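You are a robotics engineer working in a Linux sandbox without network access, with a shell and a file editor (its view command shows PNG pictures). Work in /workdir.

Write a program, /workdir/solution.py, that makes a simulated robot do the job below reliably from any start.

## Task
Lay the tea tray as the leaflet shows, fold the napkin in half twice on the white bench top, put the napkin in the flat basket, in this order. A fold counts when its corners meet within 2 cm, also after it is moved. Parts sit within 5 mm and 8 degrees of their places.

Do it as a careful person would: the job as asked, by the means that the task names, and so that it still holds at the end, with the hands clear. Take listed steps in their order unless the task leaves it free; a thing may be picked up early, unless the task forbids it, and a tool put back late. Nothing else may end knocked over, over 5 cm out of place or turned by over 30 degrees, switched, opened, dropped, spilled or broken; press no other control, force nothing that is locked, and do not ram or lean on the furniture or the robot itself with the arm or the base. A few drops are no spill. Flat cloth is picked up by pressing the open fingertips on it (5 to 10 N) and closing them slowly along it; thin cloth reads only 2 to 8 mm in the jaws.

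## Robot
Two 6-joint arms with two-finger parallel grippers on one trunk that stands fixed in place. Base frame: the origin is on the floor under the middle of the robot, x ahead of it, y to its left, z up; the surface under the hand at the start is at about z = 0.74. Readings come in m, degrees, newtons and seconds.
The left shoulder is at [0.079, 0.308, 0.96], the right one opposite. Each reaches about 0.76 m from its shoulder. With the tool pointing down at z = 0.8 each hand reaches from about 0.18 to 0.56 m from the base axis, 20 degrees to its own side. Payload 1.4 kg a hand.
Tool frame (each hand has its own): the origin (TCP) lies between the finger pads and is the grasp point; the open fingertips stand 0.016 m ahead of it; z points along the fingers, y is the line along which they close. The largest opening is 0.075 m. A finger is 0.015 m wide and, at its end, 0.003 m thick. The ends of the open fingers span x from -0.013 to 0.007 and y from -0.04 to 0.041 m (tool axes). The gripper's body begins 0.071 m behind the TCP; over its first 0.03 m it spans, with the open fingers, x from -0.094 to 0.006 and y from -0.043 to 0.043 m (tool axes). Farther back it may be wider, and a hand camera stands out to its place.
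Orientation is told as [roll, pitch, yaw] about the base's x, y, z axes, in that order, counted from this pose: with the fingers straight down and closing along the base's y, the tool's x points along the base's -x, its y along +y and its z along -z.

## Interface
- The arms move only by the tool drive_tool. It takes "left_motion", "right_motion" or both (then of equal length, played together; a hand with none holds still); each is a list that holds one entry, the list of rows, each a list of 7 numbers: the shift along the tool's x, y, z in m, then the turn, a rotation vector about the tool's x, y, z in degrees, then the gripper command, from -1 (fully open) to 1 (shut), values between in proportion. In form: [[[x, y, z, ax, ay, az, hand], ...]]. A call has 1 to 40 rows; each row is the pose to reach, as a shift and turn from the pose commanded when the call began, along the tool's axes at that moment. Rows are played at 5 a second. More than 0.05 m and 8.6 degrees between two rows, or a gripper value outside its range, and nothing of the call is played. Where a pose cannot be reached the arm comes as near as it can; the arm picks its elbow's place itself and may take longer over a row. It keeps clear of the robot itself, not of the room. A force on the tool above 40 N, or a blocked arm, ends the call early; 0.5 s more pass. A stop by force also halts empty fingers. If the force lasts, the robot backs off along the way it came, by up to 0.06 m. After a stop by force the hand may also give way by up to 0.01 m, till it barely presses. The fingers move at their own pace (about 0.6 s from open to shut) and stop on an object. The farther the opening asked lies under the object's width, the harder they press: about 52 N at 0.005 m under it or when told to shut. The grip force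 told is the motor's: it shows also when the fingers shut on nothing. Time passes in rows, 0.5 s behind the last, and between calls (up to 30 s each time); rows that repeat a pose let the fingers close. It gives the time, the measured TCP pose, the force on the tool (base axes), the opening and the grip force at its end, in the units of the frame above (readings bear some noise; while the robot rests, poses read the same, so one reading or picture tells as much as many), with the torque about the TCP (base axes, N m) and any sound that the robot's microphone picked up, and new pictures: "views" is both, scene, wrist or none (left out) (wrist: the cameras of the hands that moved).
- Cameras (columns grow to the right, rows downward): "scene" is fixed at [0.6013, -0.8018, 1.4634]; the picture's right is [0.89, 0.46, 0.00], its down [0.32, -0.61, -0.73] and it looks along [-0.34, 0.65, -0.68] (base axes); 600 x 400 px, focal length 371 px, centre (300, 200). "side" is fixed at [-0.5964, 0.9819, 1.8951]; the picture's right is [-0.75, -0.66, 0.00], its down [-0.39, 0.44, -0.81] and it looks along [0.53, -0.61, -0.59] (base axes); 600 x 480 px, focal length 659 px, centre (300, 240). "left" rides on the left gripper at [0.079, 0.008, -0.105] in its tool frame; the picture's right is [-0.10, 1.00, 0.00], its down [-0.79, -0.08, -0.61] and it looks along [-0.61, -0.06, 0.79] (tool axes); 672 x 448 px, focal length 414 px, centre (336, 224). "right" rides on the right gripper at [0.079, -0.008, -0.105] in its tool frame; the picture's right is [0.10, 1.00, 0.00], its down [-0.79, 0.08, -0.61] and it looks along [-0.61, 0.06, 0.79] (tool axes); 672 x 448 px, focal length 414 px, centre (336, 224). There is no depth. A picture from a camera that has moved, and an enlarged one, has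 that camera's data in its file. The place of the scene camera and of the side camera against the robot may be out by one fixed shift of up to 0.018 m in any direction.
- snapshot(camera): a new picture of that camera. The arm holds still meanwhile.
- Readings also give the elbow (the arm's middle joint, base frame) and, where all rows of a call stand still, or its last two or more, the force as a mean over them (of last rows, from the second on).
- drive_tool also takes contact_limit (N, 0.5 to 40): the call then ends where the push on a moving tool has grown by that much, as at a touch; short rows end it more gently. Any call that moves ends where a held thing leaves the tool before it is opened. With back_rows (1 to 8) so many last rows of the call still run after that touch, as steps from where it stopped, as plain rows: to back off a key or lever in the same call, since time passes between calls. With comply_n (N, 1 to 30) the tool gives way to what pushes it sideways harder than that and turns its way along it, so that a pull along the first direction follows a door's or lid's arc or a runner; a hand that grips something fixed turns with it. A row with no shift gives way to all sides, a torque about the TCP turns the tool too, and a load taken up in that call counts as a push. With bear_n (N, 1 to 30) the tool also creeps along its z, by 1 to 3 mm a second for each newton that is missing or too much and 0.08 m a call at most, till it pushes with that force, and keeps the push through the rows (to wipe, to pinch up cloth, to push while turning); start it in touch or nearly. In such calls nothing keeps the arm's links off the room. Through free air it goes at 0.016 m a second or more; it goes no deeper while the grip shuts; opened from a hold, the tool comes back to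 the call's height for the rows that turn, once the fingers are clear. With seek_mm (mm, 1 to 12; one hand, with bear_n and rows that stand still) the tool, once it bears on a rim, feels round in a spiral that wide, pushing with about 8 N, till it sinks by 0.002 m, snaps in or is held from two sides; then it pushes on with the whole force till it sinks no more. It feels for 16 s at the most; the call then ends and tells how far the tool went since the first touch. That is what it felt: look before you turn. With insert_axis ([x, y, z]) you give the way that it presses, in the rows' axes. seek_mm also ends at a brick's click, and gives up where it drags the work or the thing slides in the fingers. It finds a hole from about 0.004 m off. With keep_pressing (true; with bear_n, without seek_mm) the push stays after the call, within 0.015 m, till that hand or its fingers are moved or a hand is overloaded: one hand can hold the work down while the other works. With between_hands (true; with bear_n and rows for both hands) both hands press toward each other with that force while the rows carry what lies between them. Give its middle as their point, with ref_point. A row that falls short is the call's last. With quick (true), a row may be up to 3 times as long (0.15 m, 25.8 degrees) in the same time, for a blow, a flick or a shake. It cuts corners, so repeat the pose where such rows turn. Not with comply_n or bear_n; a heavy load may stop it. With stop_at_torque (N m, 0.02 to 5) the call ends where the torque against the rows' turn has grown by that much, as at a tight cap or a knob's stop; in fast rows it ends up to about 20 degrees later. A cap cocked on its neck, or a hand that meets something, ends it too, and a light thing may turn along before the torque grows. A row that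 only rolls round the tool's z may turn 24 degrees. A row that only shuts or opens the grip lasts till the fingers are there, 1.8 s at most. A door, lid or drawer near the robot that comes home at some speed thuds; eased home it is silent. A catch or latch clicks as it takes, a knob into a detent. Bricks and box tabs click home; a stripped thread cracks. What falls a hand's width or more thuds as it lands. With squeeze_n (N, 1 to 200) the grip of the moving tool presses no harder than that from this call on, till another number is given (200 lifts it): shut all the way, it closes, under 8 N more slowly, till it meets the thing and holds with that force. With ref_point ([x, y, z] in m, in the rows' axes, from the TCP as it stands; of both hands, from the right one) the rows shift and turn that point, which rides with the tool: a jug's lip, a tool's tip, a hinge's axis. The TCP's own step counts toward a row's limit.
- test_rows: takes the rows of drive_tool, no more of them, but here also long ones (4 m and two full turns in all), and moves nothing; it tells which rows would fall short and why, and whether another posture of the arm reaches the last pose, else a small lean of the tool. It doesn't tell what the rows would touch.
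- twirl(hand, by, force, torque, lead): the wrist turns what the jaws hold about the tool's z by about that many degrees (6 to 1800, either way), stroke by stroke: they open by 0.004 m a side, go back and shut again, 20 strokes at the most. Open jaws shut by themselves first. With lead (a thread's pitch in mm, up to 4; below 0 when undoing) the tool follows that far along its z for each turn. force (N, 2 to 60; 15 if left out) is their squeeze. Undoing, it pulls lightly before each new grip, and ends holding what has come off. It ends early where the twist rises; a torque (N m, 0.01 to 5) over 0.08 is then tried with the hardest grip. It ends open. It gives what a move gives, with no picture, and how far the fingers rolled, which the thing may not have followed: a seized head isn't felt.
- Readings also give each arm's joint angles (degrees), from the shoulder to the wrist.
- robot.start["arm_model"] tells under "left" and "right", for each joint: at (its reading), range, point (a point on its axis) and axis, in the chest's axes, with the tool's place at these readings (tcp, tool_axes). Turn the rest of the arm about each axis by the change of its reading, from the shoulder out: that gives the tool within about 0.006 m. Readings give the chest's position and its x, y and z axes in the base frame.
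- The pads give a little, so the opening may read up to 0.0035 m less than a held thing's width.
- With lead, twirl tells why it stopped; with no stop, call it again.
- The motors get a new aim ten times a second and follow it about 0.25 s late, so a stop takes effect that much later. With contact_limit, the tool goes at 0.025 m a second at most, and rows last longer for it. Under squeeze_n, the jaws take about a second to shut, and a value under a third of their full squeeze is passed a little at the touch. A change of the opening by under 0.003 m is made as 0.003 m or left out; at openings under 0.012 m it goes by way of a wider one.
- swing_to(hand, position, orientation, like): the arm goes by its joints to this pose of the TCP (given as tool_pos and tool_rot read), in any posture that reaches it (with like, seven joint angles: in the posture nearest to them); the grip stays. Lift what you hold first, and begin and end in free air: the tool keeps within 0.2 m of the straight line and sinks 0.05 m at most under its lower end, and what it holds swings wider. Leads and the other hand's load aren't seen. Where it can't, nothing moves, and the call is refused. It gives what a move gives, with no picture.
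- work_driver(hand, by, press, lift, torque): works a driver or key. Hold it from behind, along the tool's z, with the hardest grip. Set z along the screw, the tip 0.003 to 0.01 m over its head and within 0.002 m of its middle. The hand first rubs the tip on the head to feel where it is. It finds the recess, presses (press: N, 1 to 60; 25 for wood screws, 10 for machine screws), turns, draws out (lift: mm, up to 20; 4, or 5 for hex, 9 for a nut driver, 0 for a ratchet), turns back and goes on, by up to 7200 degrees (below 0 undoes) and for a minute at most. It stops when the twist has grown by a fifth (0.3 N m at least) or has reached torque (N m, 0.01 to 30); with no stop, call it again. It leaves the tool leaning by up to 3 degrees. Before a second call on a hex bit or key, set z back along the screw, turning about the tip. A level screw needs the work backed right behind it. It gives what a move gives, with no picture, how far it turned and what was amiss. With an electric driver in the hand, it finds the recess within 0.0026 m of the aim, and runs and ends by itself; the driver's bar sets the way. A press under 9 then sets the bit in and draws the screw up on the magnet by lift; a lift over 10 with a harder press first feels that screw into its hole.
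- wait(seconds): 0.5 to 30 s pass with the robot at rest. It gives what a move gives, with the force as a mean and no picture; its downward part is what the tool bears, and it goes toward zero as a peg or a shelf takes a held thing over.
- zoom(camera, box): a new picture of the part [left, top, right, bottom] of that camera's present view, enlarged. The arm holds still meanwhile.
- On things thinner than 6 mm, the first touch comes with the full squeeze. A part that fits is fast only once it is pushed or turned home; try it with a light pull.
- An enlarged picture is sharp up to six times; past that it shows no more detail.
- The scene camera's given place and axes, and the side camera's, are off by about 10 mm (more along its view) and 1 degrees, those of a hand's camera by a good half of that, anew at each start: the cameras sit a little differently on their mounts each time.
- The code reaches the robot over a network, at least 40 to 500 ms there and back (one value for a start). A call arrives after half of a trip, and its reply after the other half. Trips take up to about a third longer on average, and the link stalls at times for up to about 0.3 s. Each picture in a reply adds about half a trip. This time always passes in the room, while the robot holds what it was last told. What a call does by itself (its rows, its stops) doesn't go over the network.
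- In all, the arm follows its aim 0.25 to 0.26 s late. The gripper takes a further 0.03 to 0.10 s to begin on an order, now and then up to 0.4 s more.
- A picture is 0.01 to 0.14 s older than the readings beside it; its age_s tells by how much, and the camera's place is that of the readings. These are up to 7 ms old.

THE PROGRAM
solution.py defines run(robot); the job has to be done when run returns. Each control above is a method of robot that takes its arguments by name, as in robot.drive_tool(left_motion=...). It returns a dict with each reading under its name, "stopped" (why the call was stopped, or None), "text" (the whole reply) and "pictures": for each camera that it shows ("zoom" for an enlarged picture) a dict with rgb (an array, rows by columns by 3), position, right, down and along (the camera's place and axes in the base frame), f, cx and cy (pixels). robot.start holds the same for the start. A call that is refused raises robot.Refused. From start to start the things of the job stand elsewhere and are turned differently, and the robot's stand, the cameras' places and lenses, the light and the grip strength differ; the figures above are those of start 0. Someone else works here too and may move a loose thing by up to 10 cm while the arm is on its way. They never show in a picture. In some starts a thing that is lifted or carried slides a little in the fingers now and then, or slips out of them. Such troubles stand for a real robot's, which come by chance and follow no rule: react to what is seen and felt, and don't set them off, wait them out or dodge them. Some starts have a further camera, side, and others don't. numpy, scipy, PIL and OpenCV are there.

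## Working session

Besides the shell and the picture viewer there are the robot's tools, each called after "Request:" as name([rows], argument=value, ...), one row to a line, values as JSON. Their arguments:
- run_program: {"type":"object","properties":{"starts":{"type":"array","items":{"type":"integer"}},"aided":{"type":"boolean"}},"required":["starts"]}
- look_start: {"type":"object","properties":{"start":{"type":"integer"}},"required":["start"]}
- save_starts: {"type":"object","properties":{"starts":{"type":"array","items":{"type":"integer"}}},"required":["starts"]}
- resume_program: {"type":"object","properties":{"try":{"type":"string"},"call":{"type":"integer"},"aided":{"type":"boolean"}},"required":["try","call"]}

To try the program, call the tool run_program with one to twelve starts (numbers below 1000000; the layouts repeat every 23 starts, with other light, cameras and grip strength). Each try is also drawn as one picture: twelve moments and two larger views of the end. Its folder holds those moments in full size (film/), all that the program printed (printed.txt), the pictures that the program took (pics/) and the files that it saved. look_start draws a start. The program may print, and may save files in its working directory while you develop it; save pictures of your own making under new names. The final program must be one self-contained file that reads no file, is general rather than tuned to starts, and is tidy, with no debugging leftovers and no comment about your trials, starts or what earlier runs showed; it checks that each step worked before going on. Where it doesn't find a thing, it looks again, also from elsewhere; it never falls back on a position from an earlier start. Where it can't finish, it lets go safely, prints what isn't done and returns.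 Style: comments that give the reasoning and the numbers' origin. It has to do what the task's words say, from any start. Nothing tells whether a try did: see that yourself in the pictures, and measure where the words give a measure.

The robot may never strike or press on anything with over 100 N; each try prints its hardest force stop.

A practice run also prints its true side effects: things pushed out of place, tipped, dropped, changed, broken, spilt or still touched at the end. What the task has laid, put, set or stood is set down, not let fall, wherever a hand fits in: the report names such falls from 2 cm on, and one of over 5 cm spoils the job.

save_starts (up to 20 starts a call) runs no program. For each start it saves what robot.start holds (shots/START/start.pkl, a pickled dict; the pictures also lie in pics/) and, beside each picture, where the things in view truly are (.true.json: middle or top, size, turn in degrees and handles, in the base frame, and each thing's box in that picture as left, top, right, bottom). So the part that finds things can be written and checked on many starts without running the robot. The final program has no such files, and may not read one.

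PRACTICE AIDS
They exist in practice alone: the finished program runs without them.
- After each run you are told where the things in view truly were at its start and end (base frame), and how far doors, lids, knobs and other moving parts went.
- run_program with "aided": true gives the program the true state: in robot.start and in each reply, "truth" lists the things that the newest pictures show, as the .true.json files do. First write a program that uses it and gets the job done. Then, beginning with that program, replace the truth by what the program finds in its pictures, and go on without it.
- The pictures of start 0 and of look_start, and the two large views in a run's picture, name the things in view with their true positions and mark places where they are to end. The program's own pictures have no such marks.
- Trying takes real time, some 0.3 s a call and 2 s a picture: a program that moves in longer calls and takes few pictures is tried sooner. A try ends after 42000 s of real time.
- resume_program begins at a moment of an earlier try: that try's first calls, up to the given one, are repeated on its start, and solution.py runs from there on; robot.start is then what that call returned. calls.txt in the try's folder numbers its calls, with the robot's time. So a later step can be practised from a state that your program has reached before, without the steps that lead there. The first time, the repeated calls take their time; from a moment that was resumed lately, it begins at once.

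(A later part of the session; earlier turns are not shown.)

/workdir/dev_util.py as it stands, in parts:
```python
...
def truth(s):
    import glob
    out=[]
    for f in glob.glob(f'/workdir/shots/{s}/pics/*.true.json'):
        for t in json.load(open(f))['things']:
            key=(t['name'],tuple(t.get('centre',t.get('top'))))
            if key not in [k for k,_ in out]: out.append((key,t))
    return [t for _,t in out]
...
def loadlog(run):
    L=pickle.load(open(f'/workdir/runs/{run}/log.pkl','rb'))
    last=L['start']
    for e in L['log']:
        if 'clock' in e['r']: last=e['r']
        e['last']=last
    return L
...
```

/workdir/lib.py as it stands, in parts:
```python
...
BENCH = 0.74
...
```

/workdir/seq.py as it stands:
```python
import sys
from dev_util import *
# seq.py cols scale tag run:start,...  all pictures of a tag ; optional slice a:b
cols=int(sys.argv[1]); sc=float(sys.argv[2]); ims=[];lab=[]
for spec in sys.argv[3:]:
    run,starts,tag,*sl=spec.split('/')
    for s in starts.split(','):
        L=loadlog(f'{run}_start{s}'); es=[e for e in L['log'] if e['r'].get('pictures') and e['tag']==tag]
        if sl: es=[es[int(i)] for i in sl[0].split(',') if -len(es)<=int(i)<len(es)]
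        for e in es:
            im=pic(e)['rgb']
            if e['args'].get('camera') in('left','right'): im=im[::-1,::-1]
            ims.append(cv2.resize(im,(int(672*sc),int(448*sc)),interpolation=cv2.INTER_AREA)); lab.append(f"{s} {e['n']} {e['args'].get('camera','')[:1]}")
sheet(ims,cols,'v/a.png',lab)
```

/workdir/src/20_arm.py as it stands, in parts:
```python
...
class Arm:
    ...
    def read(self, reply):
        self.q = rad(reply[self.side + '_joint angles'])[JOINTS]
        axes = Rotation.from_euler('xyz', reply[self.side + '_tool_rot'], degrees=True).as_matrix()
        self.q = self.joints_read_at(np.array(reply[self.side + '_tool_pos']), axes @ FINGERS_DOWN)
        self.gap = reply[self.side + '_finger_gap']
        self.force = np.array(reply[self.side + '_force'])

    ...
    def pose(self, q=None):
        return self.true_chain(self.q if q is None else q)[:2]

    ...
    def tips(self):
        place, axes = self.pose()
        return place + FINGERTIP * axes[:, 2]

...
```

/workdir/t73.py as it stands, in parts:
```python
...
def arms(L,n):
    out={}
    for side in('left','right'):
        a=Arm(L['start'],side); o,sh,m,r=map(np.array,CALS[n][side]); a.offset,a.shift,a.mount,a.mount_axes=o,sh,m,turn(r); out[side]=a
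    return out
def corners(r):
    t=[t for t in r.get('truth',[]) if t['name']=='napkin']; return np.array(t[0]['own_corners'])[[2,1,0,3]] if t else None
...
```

View /workdir/v/a.png

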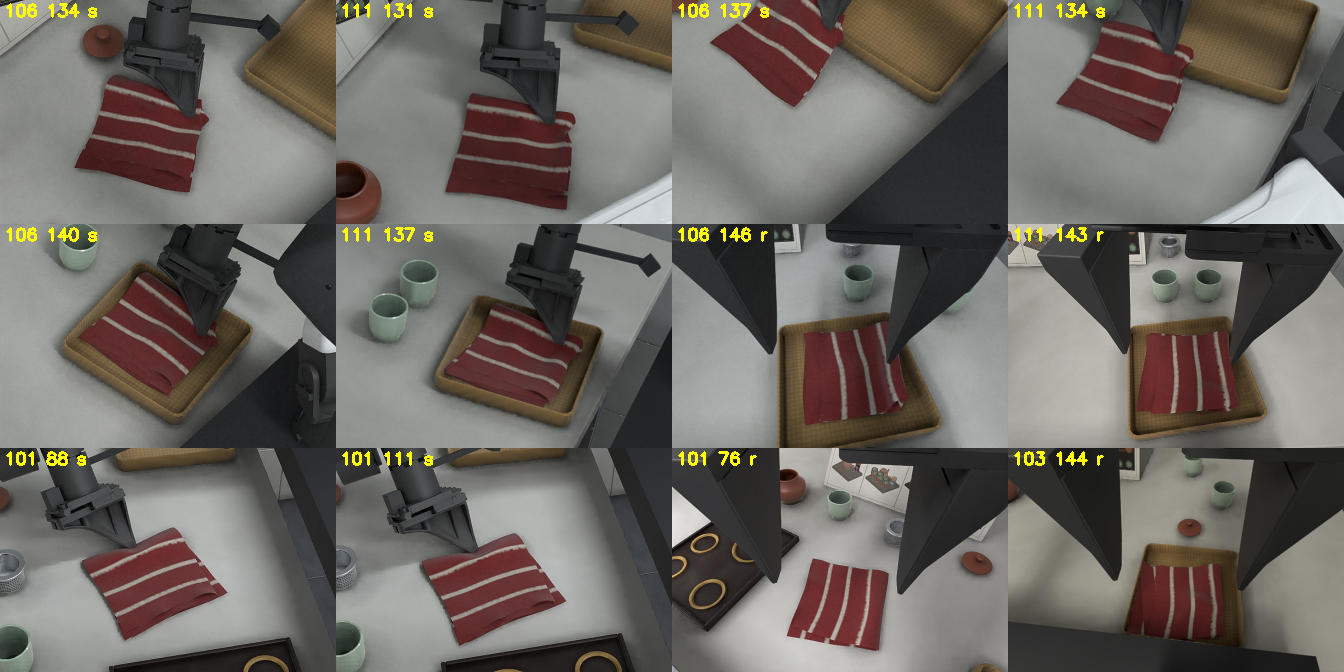

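```bash
cd /workdir; cat > t81.py <<'E'
import sys; from t73 import *
run,n,a0,a1=sys.argv[1],sys.argv[2],int(sys.argv[3]),int(sys.argv[4]); L=loadlog(f'{run}_start{n}'); A=arms(L,n)
for e in L['log'][a0-1:a1]:
    for side in A:
        if side+'_motion' in e['args']:
            a=A[side]; a.read(e['r']); R=a.pose()[1]; y=R[:,1]*np.sign(R[2,1]); low=a.tips()-a.gap/2*y
            print(e['n'],side[0],len(e['args'][side+'_motion'][0]),'low tip',((low-[0,0,BENCH])*1e3).round(1),'gap %.1f'%(a.gap*1e3),'F',a.force.round(1),'q',np.degrees(a.q).round(),e['r']['stopped'] or '')
E
python3 t81.py 040 101 77 87;  python3 t81.py 040 101 99 110; python3 t81.py 040 111 82 91; cat src/20_arm.py
```

```text
77 r 8 low tip [ 422.3 -211.7   42.5] gap 52.0 F [-6.8  0.9  1.6] q [  3.  53.  74.  69.  54. -23.] 
78 r 3 low tip [ 421.1 -212.2    9.7] gap 52.0 F [0.6 0.8 1.8] q [  3.  56.  76.  64.  54. -23.] 
79 r 1 low tip [ 420.  -211.6    7. ] gap 52.0 F [-3.6  0.4  2.8] q [  3.  57.  76.  64.  54. -23.] 
80 r 1 low tip [ 419.4 -210.7    8.2] gap 52.0 F [-6.2  0.2  0.5] q [  3.  57.  76.  65.  54. -23.] 
81 r 5 low tip [ 420.3 -210.5   -3. ] gap 51.7 F [ 0.1 -1.   4.3] q [  3.  58.  76.  63.  54. -23.] 
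82 r 10 low tip [ 413.1 -192.2   -1. ] gap 52.0 F [ 1.2 -0.8  1.8] q [  5.  56.  80.  59.  53. -20.] 
83 r 1 low tip [ 411.4 -191.4   -1.9] gap 51.7 F [ 1.7 -0.8  2.2] q [  5.  56.  80.  59.  53. -20.] 
84 r 1 low tip [ 413.5 -192.6   -2.2] gap 51.7 F [-8.7  0.3  2.4] q [  5.  56.  79.  59.  53. -20.] 
85 r 6 low tip [ 4.087e+02 -1.774e+02 -3.000e-01] gap 12.0 F [-1.6 -1.4  4.5] q [  5.  58.  79.  58.  53. -21.] 
86 r 1 low tip [ 406.8 -172.6    1. ] gap 0.0 F [-2.2  0.7  2.3] q [  5.  58.  79.  58.  53. -20.] 
87 r 3 low tip [ 406.7 -172.6    0.9] gap 0.0 F [-2.1 -0.9  2.9] q [  5.  58.  79.  58.  53. -20.] 
99 r 3 low tip [ 412.7 -199.5    5.7] gap 60.0 F [-1.1  0.5  1.1] q [  5.  54.  81.  59.  53. -19.] 
100 r 1 low tip [ 412.1 -198.1    5.1] gap 60.0 F [-3.4  0.   0.8] q [  5.  55.  81.  60.  53. -19.] 
101 r 1 low tip [ 413.1 -197.2    4.9] gap 60.0 F [ 6.8 -1.1 -1.9] q [  5.  54.  81.  59.  53. -20.] 
102 r 1 low tip [ 413.3 -198.3    4.9] gap 60.0 F [ 4.1  0.5 -0.7] q [  5.  54.  81.  59.  53. -20.] 
103 r 5 low tip [ 414.3 -198.2   -3.2] gap 59.8 F [-4.6  0.3  4.6] q [  5.  55.  81.  58.  53. -19.] 
104 r 10 low tip [ 406.2 -178.8   -0.8] gap 60.0 F [-3.7  0.   2.2] q [  7.  53.  84.  54.  53. -16.] 
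105 r 1 low tip [ 406.4 -178.5   -0.5] gap 60.0 F [-4.   0.4  1.7] q [  7.  54.  83.  55.  52. -16.] 
106 r 1 low tip [ 406.3 -178.7   -1. ] gap 59.8 F [-1.6  0.2  2.9] q [  7.  54.  83.  55.  52. -16.] 
107 r 1 low tip [ 406.8 -179.6   -1.2] gap 59.8 F [ 5.1 -0.4  2.4] q [  7.  54.  84.  55.  52. -16.] 
108 r 8 low tip [ 397.3 -159.1   -0.4] gap 11.3 F [-2.2 -0.6  5.4] q [  7.  55.  84.  53.  52. -16.] 
109 r 1 low tip [ 3.948e+02 -1.548e+02 -2.000e-01] gap 0.0 F [-4.4  0.3  2.9] q [  7.  56.  84.  52.  52. -16.] 
110 r 3 low tip [ 3.948e+02 -1.546e+02 -2.000e-01] gap 0.0 F [-2.8  0.4  3.2] q [  7.  56.  84.  52.  52. -16.] 
82 r 9 low tip [432.5 -93.4  47.2] gap 51.6 F [2.6 1.5 2.1] q [17. 54. 72. 57. 52. -4.] 
83 r 3 low tip [433.3 -95.4  14.8] gap 51.6 F [-1.8  0.1  0.8] q [17. 58. 72. 54. 52. -5.] 
84 r 1 low tip [434.1 -93.6  10.1] gap 51.6 F [-1.7 -0.4  2.6] q [17. 58. 72. 53. 52. -5.] 
85 r 5 low tip [434.7 -93.4  -1.4] gap 51.6 F [-5.  -1.9  2.7] q [17. 60. 72. 51. 52. -5.] 
86 r 10 low tip [425.1 -73.9  -1.2] gap 51.6 F [-2.5 -1.5  2.5] q [19. 59. 74. 49. 51. -1.] 
87 r 1 low tip [426.6 -75.7  -0.5] gap 51.6 F [3.3 1.4 0. ] q [19. 59. 74. 49. 51. -2.] 
88 r 6 low tip [421.1 -60.2  -1.2] gap 9.4 F [-4.4 -1.3  2.4] q [19. 60. 75. 46. 51. -2.] 
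89 r 1 low tip [417.  -50.1   8.4] gap 1.9 F [-7.  -1.4  3.6] q [19. 60. 74. 47. 48. -2.] 
90 r 3 low tip [417.9 -51.3   8.9] gap 1.9 F [-1.8 -0.3  3.3] q [19. 60. 75. 47. 48. -2.] 
# ---------------------------------------------------------------- the arms

JOINTS = [0, 1, 3, 4, 5, 6]  # the third of the seven readings is not a joint
FULL_GAP = 0.075
FINGERTIP = 0.016  # ahead of the TCP
# Nominal place and rotation vector of each hand camera in its tool frame.
MOUNTS = {'left': ([0.0792, 0.0079, -0.1054], [-0.4969, -0.5473, 1.6017]),
          'right': ([0.0794, -0.0078, -0.1045], [-0.5336, -0.4839, 1.4153])}
# How far each joint trails its command when it slides (friction over stiffness).
FRICTION = rad([0.24, 0.65, 0.55, 0.42, 0.40, 0.40])
# The joints' stiffness in N m per radian, from how far the arm gives under a known push.
STIFFNESS = np.array([80.0, 80.0, 80.0, 10.0, 10.0, 10.0])
# How far each joint gives beyond its reading, per metre of lever to the hand's weight.
GIVE = np.array([0.0, 0.02, 0.0, 0.18, 0.2, 0.0])
# The elbow is straight at 14 degrees. Near that the arm can no longer correct its reach, and
# the joints' friction reads as a force large enough to stop it; so it stays well bent if it can.
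LEAST_ELBOW, EASY_ELBOW = rad(22), rad(44)


class Arm:
    """Kinematics, calibration and state of one arm.

    Joint angles are always the motors' readings. Poses are true ones: the
    wrist sits some degrees off its readings and the whole arm a few
    centimetres off its place, which `offset` and `shift` make good.
    """

    def __init__(self, start, side):
        model, chest = start['arm_model'][side], np.array(start['chest position'])
        self.side, self.sign = side, 1 if side == 'left' else -1
        self.model_at = rad(model['at'])[JOINTS]
        self.low, self.high = rad(model['range'])[JOINTS].T + rad([[2.5], [-2.5]])
        self.low[2] = LEAST_ELBOW
        self.points = np.array(model['point'])[JOINTS] + chest
        self.axes = unit(np.array(model['axis'])[JOINTS])
        self.twists = np.zeros((6, 4, 4))
        self.twists[:, :3] = np.dstack([cross(np.eye(3), self.axes[:, None]), cross(self.points, self.axes)])
        self.tcp = np.array(model['tcp']) + chest
        self.tool_axes = squared_up(np.array(model['tool_axes']).T)
        self.offset, self.shift = np.zeros(6), np.zeros(3)
        self.mount, self.mount_axes = np.array(MOUNTS[side][0]), turn(MOUNTS[side][1])
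        self.q = self.model_at.copy()
        self.read(start)
        self.jaws = self.gap            # the opening last asked for
        self.goal = self.q.copy()       # where the joints were last meant to go
        self.drag = np.zeros(6)         # the command's lead over that, against friction
        self.sag = np.zeros(6)          # and against load, learnt from the readings
        self.aim = self.chain(self.q)[:2]
        self.load = self.held = None    # the part in the fingers, and its pose in the tool frame
        self.way_back = None          # the move that would return it
        self.pinch = None               # where it was last sent while at the napkin
        self.white = np.full(3, 150, np.float32)  # the bench as this hand's camera last saw it

    def chain(self, q):
        """Tool place and axes, and each joint's point and axis, of the ideal arm."""
        angles = (q - self.model_at)[:, None, None]
        steps = np.eye(4) + np.sin(angles) * self.twists + (1 - np.cos(angles)) * (self.twists @ self.twists)
        frames = np.array(list(accumulate(steps, np.dot)))
        axes, places = frames[:, :3, :3], frames[:, :3, 3]
        return (axes[5] @ self.tcp + places[5], axes[5] @ self.tool_axes,
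                (axes @ self.points[:, :, None])[:, :, 0] + places, (axes @ self.axes[:, :, None])[:, :, 0])

    def unchain(self, place, axes, seed, low, high):
        """Joint angles of the ideal arm for a pose, and how far they miss it."""
        q, miss = np.clip(seed, low, high), np.inf
        for _ in range(40):
            p, r, points, directions = self.chain(q)
            error = np.concatenate([place - p, 0.2 * turn_of(axes @ r.T)])
            before, miss = miss, np.linalg.norm(error)
            if miss < 3e-5 or abs(before - miss) < 2e-3 * miss:
                break
            jacobian = np.concatenate([cross(directions, p - points).T, 0.2 * directions.T])
            step = np.linalg.solve(jacobian.T @ jacobian + 1e-5 * np.eye(6), jacobian.T @ error)
            q = np.clip(q + step * min(1.0, 0.5 / (abs(step).max() + 1e-9)), low, high)
        return q, miss

    def joints_read_at(self, place, axes):
        """Joint readings behind a pose reading, which is finer than they are."""
        return self.unchain(place, axes, self.q, self.low - 0.08, self.high + 0.08)[0]

    def read(self, reply):
        self.q = rad(reply[self.side + '_joint angles'])[JOINTS]
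        axes = Rotation.from_euler('xyz', reply[self.side + '_tool_rot'], degrees=True).as_matrix()
        self.q = self.joints_read_at(np.array(reply[self.side + '_tool_pos']), axes @ FINGERS_DOWN)
        self.gap = reply[self.side + '_finger_gap']
        self.force = np.array(reply[self.side + '_force'])

    def give(self, q):
        place, axes, points, directions = self.chain(q)
        lever = place - 0.1 * axes[:, 2] - points
        return GIVE * (directions[:, 1] * lever[:, 0] - directions[:, 0] * lever[:, 1])

    def true_chain(self, q):
        place, axes, points, _ = self.chain(q + self.offset + self.give(q + self.offset))
        return place + self.shift, axes, points + self.shift

    def pose(self, q=None):
        return self.true_chain(self.q if q is None else q)[:2]

    def bearing(self, place):
        """Compass direction and distance of a place from the shoulder's upright axis."""
        way = place - self.shift - self.points[0]
        return heading(way), np.hypot(way[0], way[1])

    def solve(self, place, axes, seed=None):
        """Joint readings that put the tool truly at this pose, or None."""
        if seed is None:
            azimuth = self.bearing(place)[0]
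            twist = wrapped(heading(axes[:, 1]) - np.pi / 2 - azimuth)
            seed = np.array([-self.sign * azimuth, 0.6, 1.4, 0.9, np.pi / 2, self.sign * twist])
        q, miss = self.unchain(place - self.shift, axes, seed + self.offset,
                               self.low + self.offset, self.high + self.offset)
        return q - self.offset - self.give(q - self.give(q)) if miss < 3e-4 else None

    def tips(self):
        place, axes = self.pose()
        return place + FINGERTIP * axes[:, 2]

    def lead_per_newton(self, q):
        """The command's lead that presses the fingertips straight down.

        A command that merely lies below the bench would also tip the hand, for the joints give unequally.
        """
        place, axes, points, directions = self.chain(q + self.offset)
        return -cross(directions, place + FINGERTIP * axes[:, 2] - points)[:, 2] / STIFFNESS

    def rows(self, track, gaps, pushes):
        """drive_tool rows for a track of joint angles, led ahead by friction, sag and the push."""
        place, axes = self.aim
        rows = []
        for q, gap, push in zip(track, gaps, pushes):
            self.drag = np.clip(self.drag + 6 * (q - self.goal), -FRICTION, FRICTION)
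            self.goal = q
            lead = self.drag + self.sag + push * self.lead_per_newton(q)
            self.aim = self.chain(np.clip(q + lead, self.low - 0.035, self.high + 0.035))[:2]
            rows.append([*(axes.T @ (self.aim[0] - place)), *np.degrees(turn_of(axes.T @ self.aim[1])),
                         np.clip(1 - 2 * gap / FULL_GAP, -1, 1)])
        self.jaws = gaps[-1]
        return [[[float(value) for value in row] for row in rows]]

    def learn_miss(self):
        """Lead the next command by what the last one missed; a joint that must turn back crosses its friction."""
        miss = self.goal - self.q
        back = (miss * self.drag < 0) & (abs(miss) > rad(0.12))
        self.drag[back] = 0.5 * FRICTION[back] * np.sign(miss[back])
        self.sag = np.clip(self.sag + 0.9 * miss, -rad(4), rad(4))
```

```bash
cd /workdir; for n in 101 100 102 103 104 106 107 108 109 111 112 21; do echo $n $(grep -E " packet |size" runs/040_start$n/trace.txt | sed 's/packet.* at/at/; s/MAX [0-9]* 7[0-9.]* 7[0-9.]*//' | tr '\n' ' '); done; python3 seq.py 2 1 040/101/gripped 040/101/packetview/0,1; python3 - <<'E'
from dev_util import *
L=loadlog('040_start101'); print([(k,v) for t in L['log'][85]['r']['truth'] if t['name']=='napkin' for k,v in t.items()])
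E
```

```text
101 76 size [0.16,0.155] 76 at [10,158,2] 153 97 size [0.161,0.156] 97 at [12,159,2] 152 120 size [0.161,0.155] 120 at [12,158,2] 151
100 79 size [0.16,0.156] 79 at [13,155,3] 152 99 size [0.156,0.161] 99 at [21,154,3] 151 120 size [0.155,0.162] 120 at [19,154,2] 154
102 80 size [0.161,0.157] 80 at [14,160,2] 150 98 size [0.159,0.161] 98 at [17,162,2] 158 118 size [0.15,0.172] 118 at [21,154,2] 174
103 76 size [0.158,0.153] 76 at [12,154,2] 149 96 size [0.15,0.166] 96 at [16,154,2] 167 118 size [0.157,0.174] 118 at [26,147,2] 170
104 77 size [0.159,0.154] 77 at [13,162,2] 152 101 size [0.155,0.164] 101 at [14,156,2] 150 122 size [0.157,0.164] 122 at [15,155,2] 153
106 78 size [0.161,0.153] 78 at [9,156,2] 147 101 size [0.158,0.154] 101 at [18,159,2] 149 123 size [0.162,0.153] 123 at [20,167,2] 140
107 77 size [0.153,0.166] 77 at [14,156,2] 162 97 size [0.154,0.168] 97 at [19,156,2] 166 117 size [0.161,0.158] 117 at [17,155,2] 161
108 78 size [0.162,0.151] 78 at [16,159,2] 150 98 size [0.156,0.153] 98 at [11,155,2] 147 121 size [0.155,0.157] 121 at [18,157,2] 152
109 74 size [0.164,0.15] 74 at [8,158,2] 151 93 size [0.154,0.17] 93 at [24,153,3] 166 114 size [0.154,0.168] 114 at [19,152,3] 166
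111 81 size [0.155,0.158] 81 at [7,156,2] 152 100 size [0.157,0.161] 100 at [16,157,2] 153 121 size [0.156,0.16] 121 at [18,157,2] 152
112 88 size [0.154,0.157] 88 at [10,156,3] 153 107 size [0.156,0.162] 107 at [20,156,3] 157 126 size [0.154,0.163] 126 at [24,155,2] 159
21 74 size [0.168,0.15] 74 at [19,158,2] 151 95 size [0.157,0.162] 95 at [24,154,2] 157 119 size [0.171,0.16] 119 at [37,160,2] 155
[('name', 'napkin'), ('centre', [0.389, -0.107, 0.743]), ('corners', [[0.441, -0.011, 0.741], [0.287, -0.066, 0.741], [0.341, -0.203, 0.744], [0.482, -0.164, 0.742]]), ('top_z', 0.756), ('own_corners', [[0.441, -0.011, 0.741], [0.429, -0.015, 0.741], [0.431, -0.022, 0.741], [0.438, -0.022, 0.743]]), ('lies_open', 0.29)]
```

View /workdir/v/a.png

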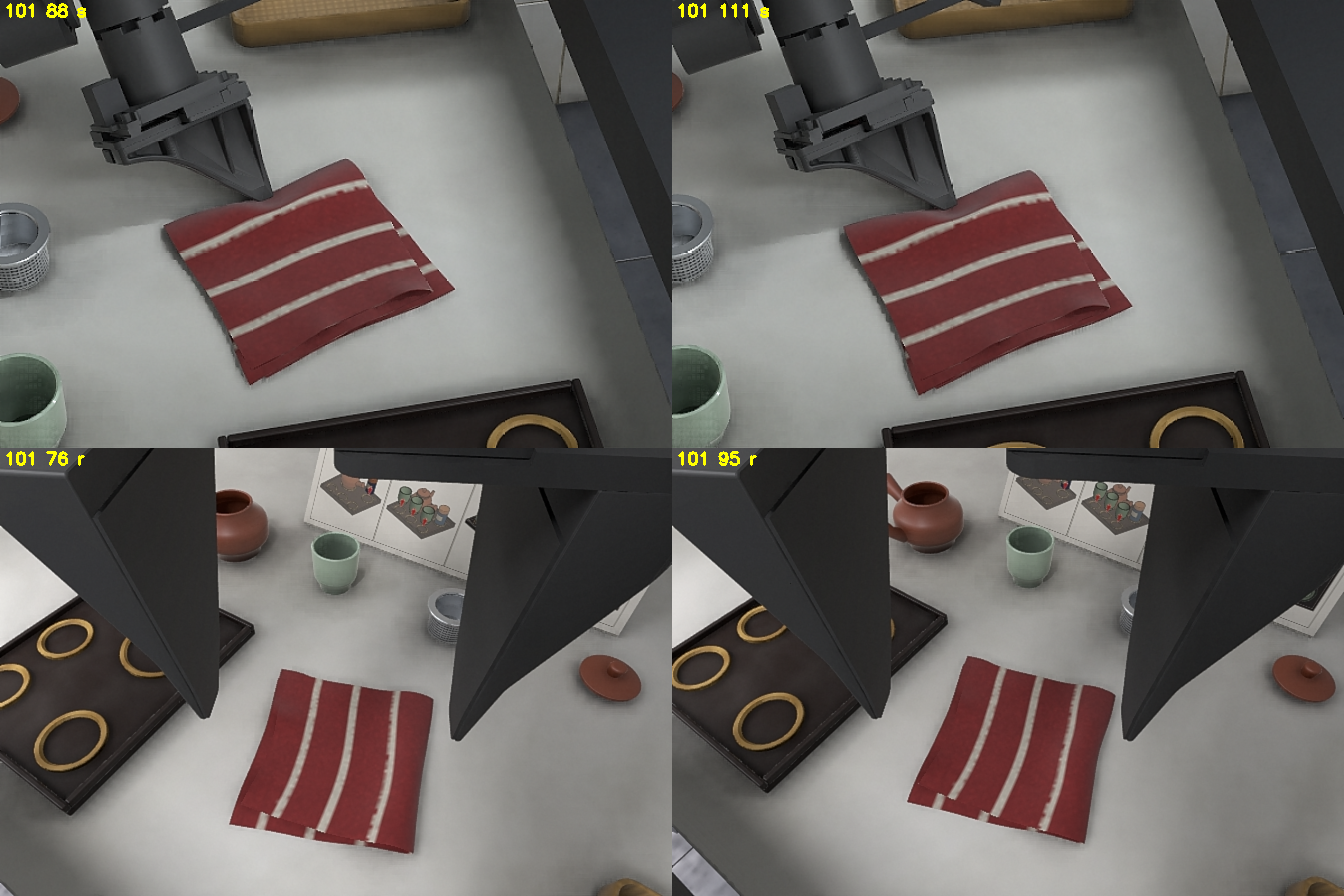

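```bash
cd /workdir; python3 - <<'E'
from dev_util import *
for n in (0,3,7,11,14,19):
  print([ {k:v for k,v in t.items() if k in('name','size','top_z','centre','top')} for t in truth(n) if 'basket' in t['name']])
E
grep -n "BASKET_" src/*.py | head; sed -n 1,60p src/35_calibrate.py | head -5; cat src/70_tray.py
```

```text
[{'name': 'napkin basket', 'top': [0.283, -0.45, 0.744], 'size': [0.187, 0.187]}, {'name': 'flat basket', 'centre': [0.283, -0.45, 0.754], 'size': [0.195, 0.195, 0.028]}]
[{'name': 'napkin basket', 'top': [0.35, -0.37, 0.744], 'size': [0.187, 0.187]}, {'name': 'flat basket', 'centre': [0.35, -0.37, 0.754], 'size': [0.195, 0.195, 0.028]}]
[{'name': 'napkin basket', 'top': [0.291, -0.42, 0.744], 'size': [0.187, 0.187]}, {'name': 'flat basket', 'centre': [0.291, -0.42, 0.754], 'size': [0.195, 0.195, 0.028]}]
[{'name': 'napkin basket', 'top': [0.283, -0.289, 0.744], 'size': [0.187, 0.187]}, {'name': 'flat basket', 'centre': [0.283, -0.289, 0.754], 'size': [0.195, 0.195, 0.028]}]
[{'name': 'napkin basket', 'top': [0.325, -0.329, 0.744], 'size': [0.187, 0.187]}, {'name': 'flat basket', 'centre': [0.325, -0.329, 0.754], 'size': [0.195, 0.195, 0.028]}]
[{'name': 'napkin basket', 'top': [0.342, -0.336, 0.744], 'size': [0.187, 0.187]}, {'name': 'flat basket', 'centre': [0.342, -0.336, 0.754], 'size': [0.195, 0.195, 0.028]}]
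src/35_calibrate.py:17:BASKET_HALF, BASKET_FLOOR, BASKET_RIM = 0.0955, BENCH + 0.004, BENCH + 0.028
src/35_calibrate.py:190:            out = abs(local).max(axis=-1) - BASKET_HALF
src/35_calibrate.py:203:        points = outward * BASKET_HALF + way * np.tile(np.linspace(-0.08, 0.08, 30), 4)[:, None]
src/35_calibrate.py:204:        points[:, 2] = BASKET_RIM - BENCH - 0.004 * (outward @ seen.place > BASKET_HALF)
src/50_room.py:69:                   in ((self.tray, TRAY_HALF, TRAY_RIM), (self.basket, BASKET_HALF, BASKET_RIM)) if thing]
src/70_tray.py:70:                      for thing, half in ((room.tray, TRAY_HALF), (room.basket, BASKET_HALF))], axis=0) - part.kind.shape.radius
src/85_folds.py:10:    gaps = [(abs(thing.local(points)[:, :2]) - half).max(axis=1) for thing, half in ((room.tray, TRAY_HALF), (room.basket, BASKET_HALF))]
# ---------------------------------------------------------------- calibration

# The edge of a finger as its own camera sees it (tool frame, y from the finger's inner face):
# up the far side, across the tip, down the near side.
FINGER_EDGE = np.array([[-0.0478, 0.0020, -0.0332], [-0.0179, 0.0001, 0.0012], [-0.0054, 0.0002, 0.0155],
# ---------------------------------------------------------------- laying the tray

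# Where a part belongs: on a ring of the tray, or at `offset` from the foot of its `host`, the teapot.
# `turned` parts must also face the way the tray does. It waits `hover` above that and is let go at `drop`.
Seat = namedtuple('Seat', 'ring turned host offset hover drop', defaults=(0, False, None, 0, 0.028, 0.0))
Hold = namedtuple('Hold', 'cost axes')
Hop = namedtuple('Hop', 'cost arm pick_axes spot put_axes')

YAWS = rad(np.arange(0, 360, 15))
TILTS = (0, 8, 16, 24, 32, 40, 46, 52, 58, 64)
# Seen at a slant, an error in height shows as one in place; so a part is seated by a steep hand.
STEEP_TILTS = TILTS[:4]
HOVER = 0.065
CARRY_STEP = 0.028
# How far a part may sit off in the fingers (ahead, sideways, up): the jaws centre it, but it can swing between them.
IN_HAND = np.array([0.004, 0.001, 0.004, 0.02, 0.06, 0.05])


def seat_pose(room, part, seat):
    """The part as it is to stand in the end."""
    place = seat.host.place + seat.offset if seat.host else room.tray.ring(seat.ring)
    return Part(part.kind, place, room.tray.axes if seat.turned else about_z(part.yaw))


def grip_place(part, axes):
    return part.at(part.kind.grip.height * UP) - part.kind.grip.ahead * axes[:, 2]


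def open_for(part, margin=0.012):
    return min(FULL_GAP, part.kind.grip.width + 2 * margin)


def holds(room, arm, part, pose, tilts, gap, near=(), rise=0.0):
    """The ways in which an arm can hold a part at a pose and `rise` above it, by tilt and yaw in the part's frame."""
    kept = room.parts
    room.parts = room.others(part) + [pose]
    clearance = room.gauge(arm, [pose, *near], alone=True)
    room.parts = kept
    found = {}
    for tilt, (index, yaw) in product(tilts, enumerate(YAWS)):
        axes = hand_axes(pose.yaw + yaw, rad(tilt))
        place = grip_place(pose, axes)
        there = arm.solve(place, axes)
        before = None if there is None else arm.solve(place - HOVER * axes[:, 2], axes, there)
        if before is None or rise and arm.solve(place + rise * UP, axes, there) is None:
            continue
        space = min(clearance(q, gap) for q in (there, (there + before) / 2, before))
        if space > 0.003:
            slack = min(np.minimum(q - arm.low, arm.high - q).min() for q in (there, before))
            found[tilt, index] = Hold(tilt / 30 + 150 * max(0, 0.016 - space) + 8 * max(0, 0.25 - slack)
                                      + 2 * max(0, EASY_ELBOW - there[2]) + 0.15 * abs(there[5]), axes)
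    return found


def best_hop(room, arm, part, picks, spot, tilts, turned, near=()):
    """The best way to take the part to a spot with one of these holds, or None."""
    puts = holds(room, arm, part, spot, sorted({tilt for tilt, _ in picks} & set(tilts)), open_for(part, 0.005), near, 0.05)
    hops = [Hop(pick.cost + put.cost + 0.1 * abs(turn_of(put.axes @ pick.axes.T)[2]), arm, pick.axes, spot, put.axes)
            for (tilt, yaw), pick in picks.items() for (put_tilt, put_yaw), put in puts.items()
            if tilt == put_tilt and (yaw == put_yaw or not turned)]
    return min(hops, key=lambda hop: hop.cost, default=None)


def free_spots(room, part, arm):
    """Places on the bench where a part can wait for the left hand, the handiest first."""
    spots = np.insert(grid_over([0.29, -0.16], [0.54, 0.6], 0.03).reshape(-1, 2), 2, BENCH, axis=1)
    space = np.min([np.linalg.norm((spots - other.place)[:, :2], axis=1) - other.kind.shape.radius
                    for other in room.others(part)]
                   + [(abs(thing.local(spots)[:, :2]) - half).max(axis=1)
                      for thing, half in ((room.tray, TRAY_HALF), (room.basket, BASKET_HALF))], axis=0) - part.kind.shape.radius
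    carry = np.linalg.norm(spots - part.place, axis=1)
    reach = np.array([[one.bearing(spot)[1] for one in (room.body.left, arm)] for spot in spots])
    cost = carry + 6 * np.maximum(reach - [0.42, 0.52], 0).sum(axis=1) + 10 * np.maximum(0.08 - space, 0)
    return [spots[i] for i in np.argsort(cost) if space[i] > 0.03 and carry[i] > 0.05]


def plan_hop(room, part, seat):
    """The next move of a part: to its seat if one hold serves for that, else to a spot on the way."""
    picks = {arm: holds(room, arm, part, part, TILTS, open_for(part), hosts(room, seat)) for arm in room.body.arms}
    goal = seat_pose(room, part, seat)
    hops = [best_hop(room, arm, part, picks[arm], goal, STEEP_TILTS, seat.turned, hosts(room, seat)) for arm in picks]
    hops = [hop for hop in hops if hop]
    if hops and min(hop.cost for hop in hops) < 4.5:
        return min(hops, key=lambda hop: hop.cost), True
    for arm in sorted(picks, key=lambda arm: min((hold.cost for hold in picks[arm].values()), default=np.inf)):
        for place in free_spots(room, part, arm)[:24:4] if picks[arm] else ():
            hop = best_hop(room, arm, part, picks[arm], Part(part.kind, place, about_z(part.yaw)), TILTS, False)
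            if hop:
                return hop, False
    if hops:
        return hops[0], True
    raise Trouble(f'no hand can get hold of the {part.kind.name}')


def hosts(room, seat):
    """The parts that something in this seat rests on."""
    return [part for part in room.parts if seat.host and part.kind in (TEAPOT, STRAINER)
            and apart(part.place, seat.host.place) < 0.01]


def glide(room, arm, place, axes, step=0.015, **options):
    """Move the hand in a straight line."""
    track = straight(arm, arm.goal, place, axes)
    if track is None:
        raise Trouble(f'the {arm.side} arm does not reach that far')
    room.follow(arm, track, step, **options)


def set_jaws(room, arm, gap, **options):
    room.body.play({arm: [arm.goal] * 2}, {arm: gap}, **options)


def as_seen(room, part):
    """What shows of a part, and the parts that may hide it: on the teapot just its top, which nothing hides."""
    if part.place[2] < TRAY_FLOOR + 0.015:
        return part, room.others(part)
    return Part(FLANGE if part.kind is STRAINER else part.kind, part.place, part.axes), []


def look_at(room, view, part, shift, height):
    """Correct a standing part's place by a fresh picture; False if it is not about there."""
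    shown, others = as_seen(room, part)
    seen = shown.fitted(view, standing(part.kind, shift, height), others, reach=shift)
    if seen.score < 0.7:
        found = search_parts(part.kind, view, part.place - 0.045, part.place + 0.045, part.place[2], others)
        seen = max(found + [seen], key=lambda one: one.score)
    trace('look', part.kind.name, round(seen.score, 2), ((seen.place - part.place) * 1e3).round(1))
    if seen.score < 0.5:
        return False
    if part.kind is TIN:
        seen.axes = part.axes
        room.label_known &= apart(seen.place, part.place) < 0.012
        room.note_label(seen, view, others)
    part.become(seen)
    return True


def find_again(room, part):
    """Look for a part: where it should be, then round that place, then all over the bench and the tray."""
    room.unknown = 0.08
    try:
        near = looks_at(room, part.middle, (0, 45, -45), 5, 0.3)
        views = list(islice(near, 1))
        if views and look_at(room, views[0], part, 0.012, 0.004):
            return
        room.label_known &= part.kind is not TIN
        levels = (*WORK_AREA, BENCH), (room.tray.place - 0.16, room.tray.place + 0.16, TRAY_FLOOR)
        for looks in (None, OVERVIEW[:4], OVERVIEW[4:]):
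            views += looks_everywhere(room, looks) if looks else near
            found = [one for level in levels for one in agreed_parts(part.kind, views, *level, room.others(part))]
            if found and max(one.score for one in found) > 0.55:
                part.become(max(found, key=lambda one: one.score))
                return
    finally:
        room.unknown = 0.0
    raise Trouble(f'the {part.kind.name} is not to be seen')


def find_label(room, tin):
    """Look at the tin from its sides till an edge of the label is seen."""
    if not room.label_known:
        for view in looks_at(room, tin.middle, (60, -60, 0, 100, -100), 20, 0.24):
            seek_label(room, tin, view)
            if room.label_known:
                break


def pick_up(room, part, hop):
    """Take a part and lift it a little; False if it turns out to stand elsewhere."""
    arm, axes, gap, planned = hop.arm, hop.pick_axes, open_for(part), part.place
    room.park(room.body.other(arm))
    hover = arm.solve(grip_place(part, axes) - HOVER * axes[:, 2], axes)
    if hover is None or not room.go(arm, hover, gap, [part]):
        raise Trouble(f'no clear way to the {part.kind.name}')
    if not look_at(room, room.body.look(arm), part, 0.012, 0.004):
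        raise Trouble(f'the {part.kind.name} is not where it was')
    if apart(part.place, planned) > 0.025:
        return False
    glide(room, arm, grip_place(part, axes) - 0.035 * axes[:, 2], axes)
    room.body.settle([arm], 0.0015, 2)
    planned = part.place
    if not look_at(room, room.body.look(arm), part, 0.006, 0.003) or apart(part.place, planned) > 0.01:
        raise Trouble(f'the {part.kind.name} is not where it was')
    glide(room, arm, grip_place(part, axes), axes, 0.006)
    room.body.settle([arm], 0.001, 3)
    set_jaws(room, arm, 0.0, squeeze_n=part.kind.grip.squeeze)
    place, axes = arm.pose()
    trace('grip', part.kind.name, arm.gap, ((place - grip_place(part, axes)) * 1e3).round(1))
    # The jaws have drawn the part to their middle.
    part.place = part.place + axes[:, 1] * (axes[:, 1] @ (place - grip_place(part, axes)))
    arm.load, arm.held = part, ((part.place - place) @ axes, axes.T @ part.axes)
    arm.way_back = hop._replace(spot=copy(part), put_axes=hop.pick_axes)
    check_grip(arm)
    room.follow(arm, lifted(arm, arm.goal, place[2] + Seat().hover), 0.012)
    return True


def check_grip(arm):
    """The pads give by up to 3.5 mm, so the opening reads that much under the width."""
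    if not -0.007 < arm.gap - arm.load.kind.grip.width < 0.003:
        raise Trouble(f'the {arm.load.kind.name} is not in the fingers')


def carried(arm, q=None):
    place, axes = arm.pose(q)
    return Part(arm.load.kind, place + axes @ arm.held[0], axes @ arm.held[1])


def look_at_load(room, arm):
    """Measure how the part sits in the fingers, as it may have slid; gives the picture."""
    check_grip(arm)
    view, expected = room.body.look(arm), carried(arm)
    leeway = IN_HAND * [1, 1, 1, 1, 1, 1 if expected.kind is TEAPOT else 0.02]
    frame = about_z(heading(arm.pose()[1][:, 1]) - np.pi / 2)
    seen = expected.fitted(view, leeway, reach=0.004, frame=frame)
    if seen.score < 0.8:
        seen = max(seen, expected.fitted(view, 3 * leeway, reach=0.012, frame=frame), key=lambda one: one.score)
    trace('load', round(seen.score, 2), ((seen.place - expected.place) * 1e3).round(1),
          np.degrees(turn_of(seen.axes @ expected.axes.T)).round(1))
    if seen.score > 0.45:
        if seen.kind is TIN:
            room.note_label(seen, view)
        place, axes = arm.pose(view.q)
        arm.held = (seen.place - place) @ axes, axes.T @ seen.axes
    arm.load.become(carried(arm))
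    return view


def hand_for(arm, place, axes, yaw=None):
    """The tool pose, near these axes, that has the held part upright at a place (and facing `yaw`)."""
    lean = cross(axes @ arm.held[1][:, 2], UP)
    axes = turn(lean) @ axes
    if yaw is not None:
        axes = about_z(wrapped(yaw - heading(axes @ arm.held[1][:, 0]))) @ axes
    return place - axes @ arm.held[0], axes


def seat_in(room, view, part, seat):
    """Where this picture shows the seat, which takes the arm's remaining error out; None if it does not tell."""
    if seat.host:
        covers = [Part(FLANGE, other.place) for other in hosts(room, seat) if other.kind is STRAINER and other is not part]
        seen = seat.host.fitted(view, standing(TEAPOT, 0.005, 0.0015), [part, *covers], reach=0.005)
        trace('host', round(seen.score, 2), ((seen.place - seat.host.place) * 1e3).round(1))
        return seen.place + seat.offset if seen.score > 0.3 else None
    try:
        seen = room.tray.sight(view.without(room.parts), np.array([0.005, 0.005, 0.0015, 0.005, 0.005, 0.008])).seen
    except Trouble as trouble:
        trace('ring', trouble)
        return None
    place = view.place + view.axes @ seen.axes.T @ (room.tray.local(room.tray.ring(seat.ring)) - seen.place)
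    trace('ring', ((place - room.tray.ring(seat.ring)) * 1e3).round(1))
    return place


def put_down(room, part, hop, seat):
    """Carry the held part low over the bench to a spot, or to its seat, and set it down there."""
    arm, place, axes = hop.arm, hop.spot.place, hop.put_axes
    yaw = hop.spot.yaw if seat and seat.turned else None
    hover, drop = (seat.hover, seat.drop) if seat else (Seat().hover, 0.0)
    look_at_load(room, arm)
    goal = arm.solve(*hand_for(arm, place + hover * UP, axes, yaw))
    track = None if goal is None else room.route(arm, goal, arm.gap)
    if not track:
        raise Trouble(f'no clear way for the {part.kind.name}')
    room.follow(arm, track, CARRY_STEP)
    # Over a seat the hand looks, comes nearer, and looks again.
    for height in (hover - 0.007 if seat.host else 0.010,) * 2 if seat else (0.010,):
        view = look_at_load(room, arm)
        seen = seat and seat_in(room, view, part, seat)
        place = place if seen is None else seen
        glide(room, arm, *hand_for(arm, place + height * UP, axes, yaw))
        room.body.settle([arm], 0.0008, 3)
    trace('before', ((carried(arm).place - place) * 1e3).round(1))
    # The joints' friction leads the hand astray on the way down, so it is set right once more just short of the end.
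    glide(room, arm, *hand_for(arm, place + (drop + 0.004) * UP, axes, yaw), 0.005)
    room.body.settle([arm], 0.0008, 2)
    glide(room, arm, *hand_for(arm, place + drop * UP, axes, yaw), 0.004)
    trace('down', ((carried(arm).place - place) * 1e3).round(1), arm.force)
    release(room, arm, hop.spot.place[2])


def release(room, arm, level):
    """Open the fingers a little and draw them off the part, which then stands on that level."""
    part, (place, axes) = arm.load, arm.pose(arm.goal)
    part.become(Part(part.kind, at_height(carried(arm).place, level), about_z(carried(arm).yaw)))
    set_jaws(room, arm, open_for(part, 0.005))
    arm.load = None
    glide(room, arm, place - HOVER * axes[:, 2], axes)


def sits_right(room, part, seat, views, strict):
    """Check a part in its seat by the first of these pictures that shows both."""
    for view in views:
        goal = seat_in(room, view, part, seat)
        if goal is not None:
            break
    else:
        raise Trouble(f'the place of the {part.kind.name} is not to be seen')
    shown, others = as_seen(room, part)
    lean = 0.04 if seat.host else 1e-3
    seen = Part(shown.kind, goal, part.axes).fitted(
        view, np.array([0.005, 0.005, 0.001, lean, lean, 0.1 if part.kind is TEAPOT else 1e-3]), others, reach=0.005)
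    if seen.score < 0.4:
        trace('CHECK', part.kind.name, round(seen.score, 2))
        raise Trouble(f'the {part.kind.name} is not in its place')
    part.become(Part(part.kind, seat_pose(room, part, seat).place + seen.place - goal, about_z(seen.yaw)))
    if part.kind is TIN:
        room.label_known = False
        seek_label(room, part, view)
        find_label(room, part)
    off, lean = apart(seen.place, goal), np.degrees(np.arccos(min(1.0, seen.axes[2, 2])))
    askew = abs(np.degrees(wrapped(part.yaw - room.tray.yaw))) * seat.turned
    trace('CHECK', part.kind.name, round(seen.score, 2), ((seen.place - goal) * 1e3).round(1), round(lean, 1), round(askew, 1))
    # The task allows 5 mm and 8 degrees. The teapot's neck centres what lies level in it.
    return max(off / 0.005, lean / 8, askew / 8) < (0.65 if strict and not seat.host else 0.9)


def put_back(room, arm):
    """Return a held part to where it was taken from or, failing that, set it down where it is."""
    try:
        put_down(room, arm.load, arm.way_back, None)
    except Trouble:
        if arm.load:
            foot, (place, axes) = carried(arm).place, arm.pose()
            level = TRAY_FLOOR if (abs(room.tray.local(foot)[:2]) < TRAY_HALF).all() else BENCH
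            with suppress(Trouble):
                if arm.gap > 0.5 * arm.load.kind.grip.width:
                    glide(room, arm, place - (foot[2] - level) * UP, axes, 0.005, contact_limit=18)
            release(room, arm, level)


def back_off(room):
    """After trouble: set down what is still held, and draw both hands up."""
    for arm in room.body.arms:
        room.body.renew_aim(arm)
        if arm.load:
            put_back(room, arm)
        room.follow(arm, lifted(arm, arm.goal, BENCH + 0.13), 0.02)


def bring(room, part, seat):
    """Move a part to its seat, hop by hop, till a picture shows it sitting right."""
    seatings, troubles, lost, views = 0, 0, False, []
    for _ in range(14):
        try:
            if lost:
                back_off(room)
                find_again(room, part)
            lost = False
            if np.linalg.norm(part.place - seat_pose(room, part, seat).place) < 0.012:
                seatings += 1
                if sits_right(room, part, seat, chain(views, looks_at(room, part.middle, (0, 50, -50), 0, 0.24)), seatings < 3):
                    return
            if part.kind is TIN:
                find_label(room, part)
            hop, final = plan_hop(room, part, seat)
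            trace('HOP', part.kind.name, hop.arm.side, final, round(hop.cost, 1), hop.spot.place.round(3),
                  [(int(np.degrees(heading(a[:, 1]))) - 90, int(np.degrees(np.arccos(-a[2, 2])) + .5)) for a in (hop.pick_axes, hop.put_axes)])
            views = []
            if pick_up(room, part, hop):
                put_down(room, part, hop, seat if final else None)
                views = [room.body.look(hop.arm)] if final else []
        except Trouble as trouble:
            print(f'Trying again: {trouble}.')
            troubles, lost, views = troubles + 1, True, []
            if troubles > 5:
                break
    raise Trouble(f'the {part.kind.name} could not be put in its place')


def lay_tray(room):
    """The leaflet's steps: teapot, strainer, lid, tin, and the three cups."""
    teapot, tin, *cups, lid, strainer = room.parts
    bring(room, teapot, Seat(0, turned=True))
    # The flange (35 mm up) rests on the neck (66 mm); the fingertips reach 8 mm below it.
    bring(room, strainer, Seat(host=teapot, offset=0.031 * UP, hover=0.046, drop=0.009))
    # The lid's rim (6.5 mm up) rests on the flange's top (37 mm).
    bring(room, lid, Seat(host=teapot, offset=strainer.place - teapot.place + 0.0305 * UP, hover=0.02))
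    bring(room, tin, Seat(1, turned=True))
    # From the left to the right, so that no cup has to be carried over another.
    cups.sort(key=lambda cup: -cup.place[1])
    for cup, ring in zip(cups, sorted((2, 3, 4), key=lambda ring: -room.tray.ring(ring)[1])):
        bring(room, cup, Seat(ring))
```

```bash
cd /workdir; python3 t81.py 039 106 12 22 | grep " l " | sed 's/ q .*//'; python3 t81.py 040 106 12 23 | grep " l "| sed 's/ q .*//'; python3 - <<'E'
from t73 import *
for run in('039','040'):
  L=loadlog(run+'_start106')
  for e in L['log'][13:23]:
    C=corners(e['r'])
    if C is not None: print(e['n'],(C[2:]*1e3).round().astype(int).tolist(),[t['top_z'] for t in e['r']['truth'] if t['name']=='napkin'])
E
```

```text
13 l 4 low tip [390.7  65.   10.5] gap 55.1 F [-0.2 -0.3  1.9]
14 l 1 low tip [391.   65.2  10.1] gap 55.1 F [-4.2  0.5  1.4]
15 l 1 low tip [392.9  65.5  11.3] gap 55.1 F [-1.3 -0.5 -2. ]
16 l 5 low tip [342.2  63.5   7.1] gap 55.1 F [-3.1  1.8  8.2]
17 l 5 low tip [395.8  62.    7.3] gap 55.1 F [ 0.  -0.6  3.7]
18 l 5 low tip [395.1  63.6   6. ] gap 54.8 F [ 1.6 -2.3  9.6]
19 l 1 low tip [377.9  64.5   6. ] gap 21.8 F [ 0.4 -0.9 10.6]
20 l 3 low tip [369.2  64.7   6.1] gap 5.0 F [ 0.4 -1.6 11.4]
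21 l 3 low tip [369.6  62.4   8.1] gap 4.6 F [ 0.9 -0.2  2.6]
22 l 4 low tip [368.6  62.6  22.9] gap 1.7 F [ 0.3  0.  -2.3]
13 l 4 low tip [390.7  65.3  10.9] gap 55.1 F [-0.1  0.   1.7]
14 l 1 low tip [391.1  66.2   9.7] gap 55.1 F [-4.8  1.2  0.7]
15 l 1 low tip [394.3  64.7  11.1] gap 55.1 F [ 2.4 -1.5 -1.3]
16 l 1 low tip [392.6  65.3  11.6] gap 55.1 F [ 3.9 -2.  -2.8]
17 l 5 low tip [393.6  62.2   7.1] gap 55.1 F [-3.4  2.   8.8]
18 l 5 low tip [393.7  63.1   7.3] gap 55.1 F [ 1.9 -0.6  5.1]
19 l 5 low tip [393.1  63.8   6.4] gap 54.8 F [0.9 0.2 9.1]
20 l 5 low tip [392.6  63.6   6.1] gap 54.8 F [ 0.6 -0.8 10.7]
21 l 1 low tip [367.   65.    6.2] gap 2.0 F [ 0.2 -0.7 11.8]
22 l 3 low tip [365.6  66.    6.3] gap 1.7 F [ 0.3  0.6 11.2]
23 l 3 low tip [365.8  63.2   8. ] gap 1.7 F [ 2.7 -0.8  0.8]
14 [[215, 117, 742], [518, 94, 741]] [0.742]
15 [[215, 117, 742], [518, 94, 741]] [0.742]
16 [[218, 117, 741], [518, 94, 741]] [0.742]
17 [[217, 117, 742], [517, 94, 741]] [0.742]
18 [[217, 117, 742], [517, 94, 741]] [0.742]
19 [[237, 117, 743], [494, 100, 741]] [0.758]
20 [[265, 121, 742], [489, 99, 741]] [0.759]
21 [[265, 121, 742], [487, 99, 741]] [0.759]
22 [[263, 126, 743], [498, 94, 741]] [0.769]
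23 [[526, 133, 792], [542, 95, 768]] [0.902]
14 [[215, 117, 742], [518, 94, 741]] [0.742]
15 [[215, 117, 742], [518, 94, 741]] [0.742]
16 [[215, 117, 742], [518, 94, 741]] [0.742]
17 [[219, 118, 741], [517, 93, 741]] [0.742]
18 [[219, 118, 741], [518, 93, 741]] [0.742]
19 [[219, 118, 741], [518, 93, 741]] [0.742]
20 [[219, 118, 741], [518, 93, 741]] [0.742]
21 [[237, 114, 742], [489, 95, 741]] [0.759]
22 [[237, 114, 742], [489, 95, 741]] [0.759]
23 [[237, 114, 742], [489, 95, 741]] [0.759]
```

```bash
cd /workdir; python3 - <<'E'
from dev_util import *
import glob
for d in sorted(glob.glob('runs/03[789]_start*')+glob.glob('runs/040_start*')):
    L=loadlog(d[5:]); log=L['log']
    for i,e in enumerate(log):
        if e['args'].get('squeeze_n')==30 and 'left_motion' in e['args'] and 'right_motion' in e['args']:
            g=lambda e:(round(e['r']['left_finger_gap']*1e3,1),round(e['r']['right_finger_gap']*1e3,1))
            if max(g(e))>3 or min(g(log[i+1]))<1 or max(g(log[i+1]))>3: print(d[5:],g(e),g(log[i+1]),round(e['r']['clock']-log[i-1]['r']['clock'],1))
            break
E
```

```text
037_start100 (26.5, 26.3) (2.0, 0.0) 1.5
037_start2 (0.0, 2.1) (0.0, 1.8) 3.7
038_start104 (35.8, 36.7) (3.2, 1.6) 1.0
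038_start106 (40.9, 40.6) (1.7, 2.0) 0.9
038_start107 (36.0, 36.2) (4.0, 1.9) 1.0
038_start108 (20.1, 22.0) (2.2, 2.7) 1.5
038_start109 (21.4, 21.4) (3.4, 1.9) 1.7
038_start111 (35.5, 35.8) (2.4, 1.9) 1.1
039_start101 (26.2, 20.2) (3.0, 2.1) 1.5
039_start104 (16.4, 17.3) (2.2, 1.8) 1.8
039_start106 (21.8, 20.8) (5.0, 2.3) 1.7
039_start108 (19.9, 22.2) (2.0, 2.3) 1.5
040_start101 (26.2, 20.2) (2.1, 2.1) 1.5
040_start107 (26.1, 26.7) (3.1, 1.9) 1.3
040_start108 (14.3, 16.4) (4.1, 1.9) 1.8
040_start109 (30.7, 29.5) (2.2, 2.2) 1.2
040_start111 (20.6, 21.8) (1.9, 1.9) 1.7
040_start112 (26.7, 26.0) (1.9, 2.1) 1.5
040_start21 (39.0, 40.5) (2.2, 1.8) 0.9
```

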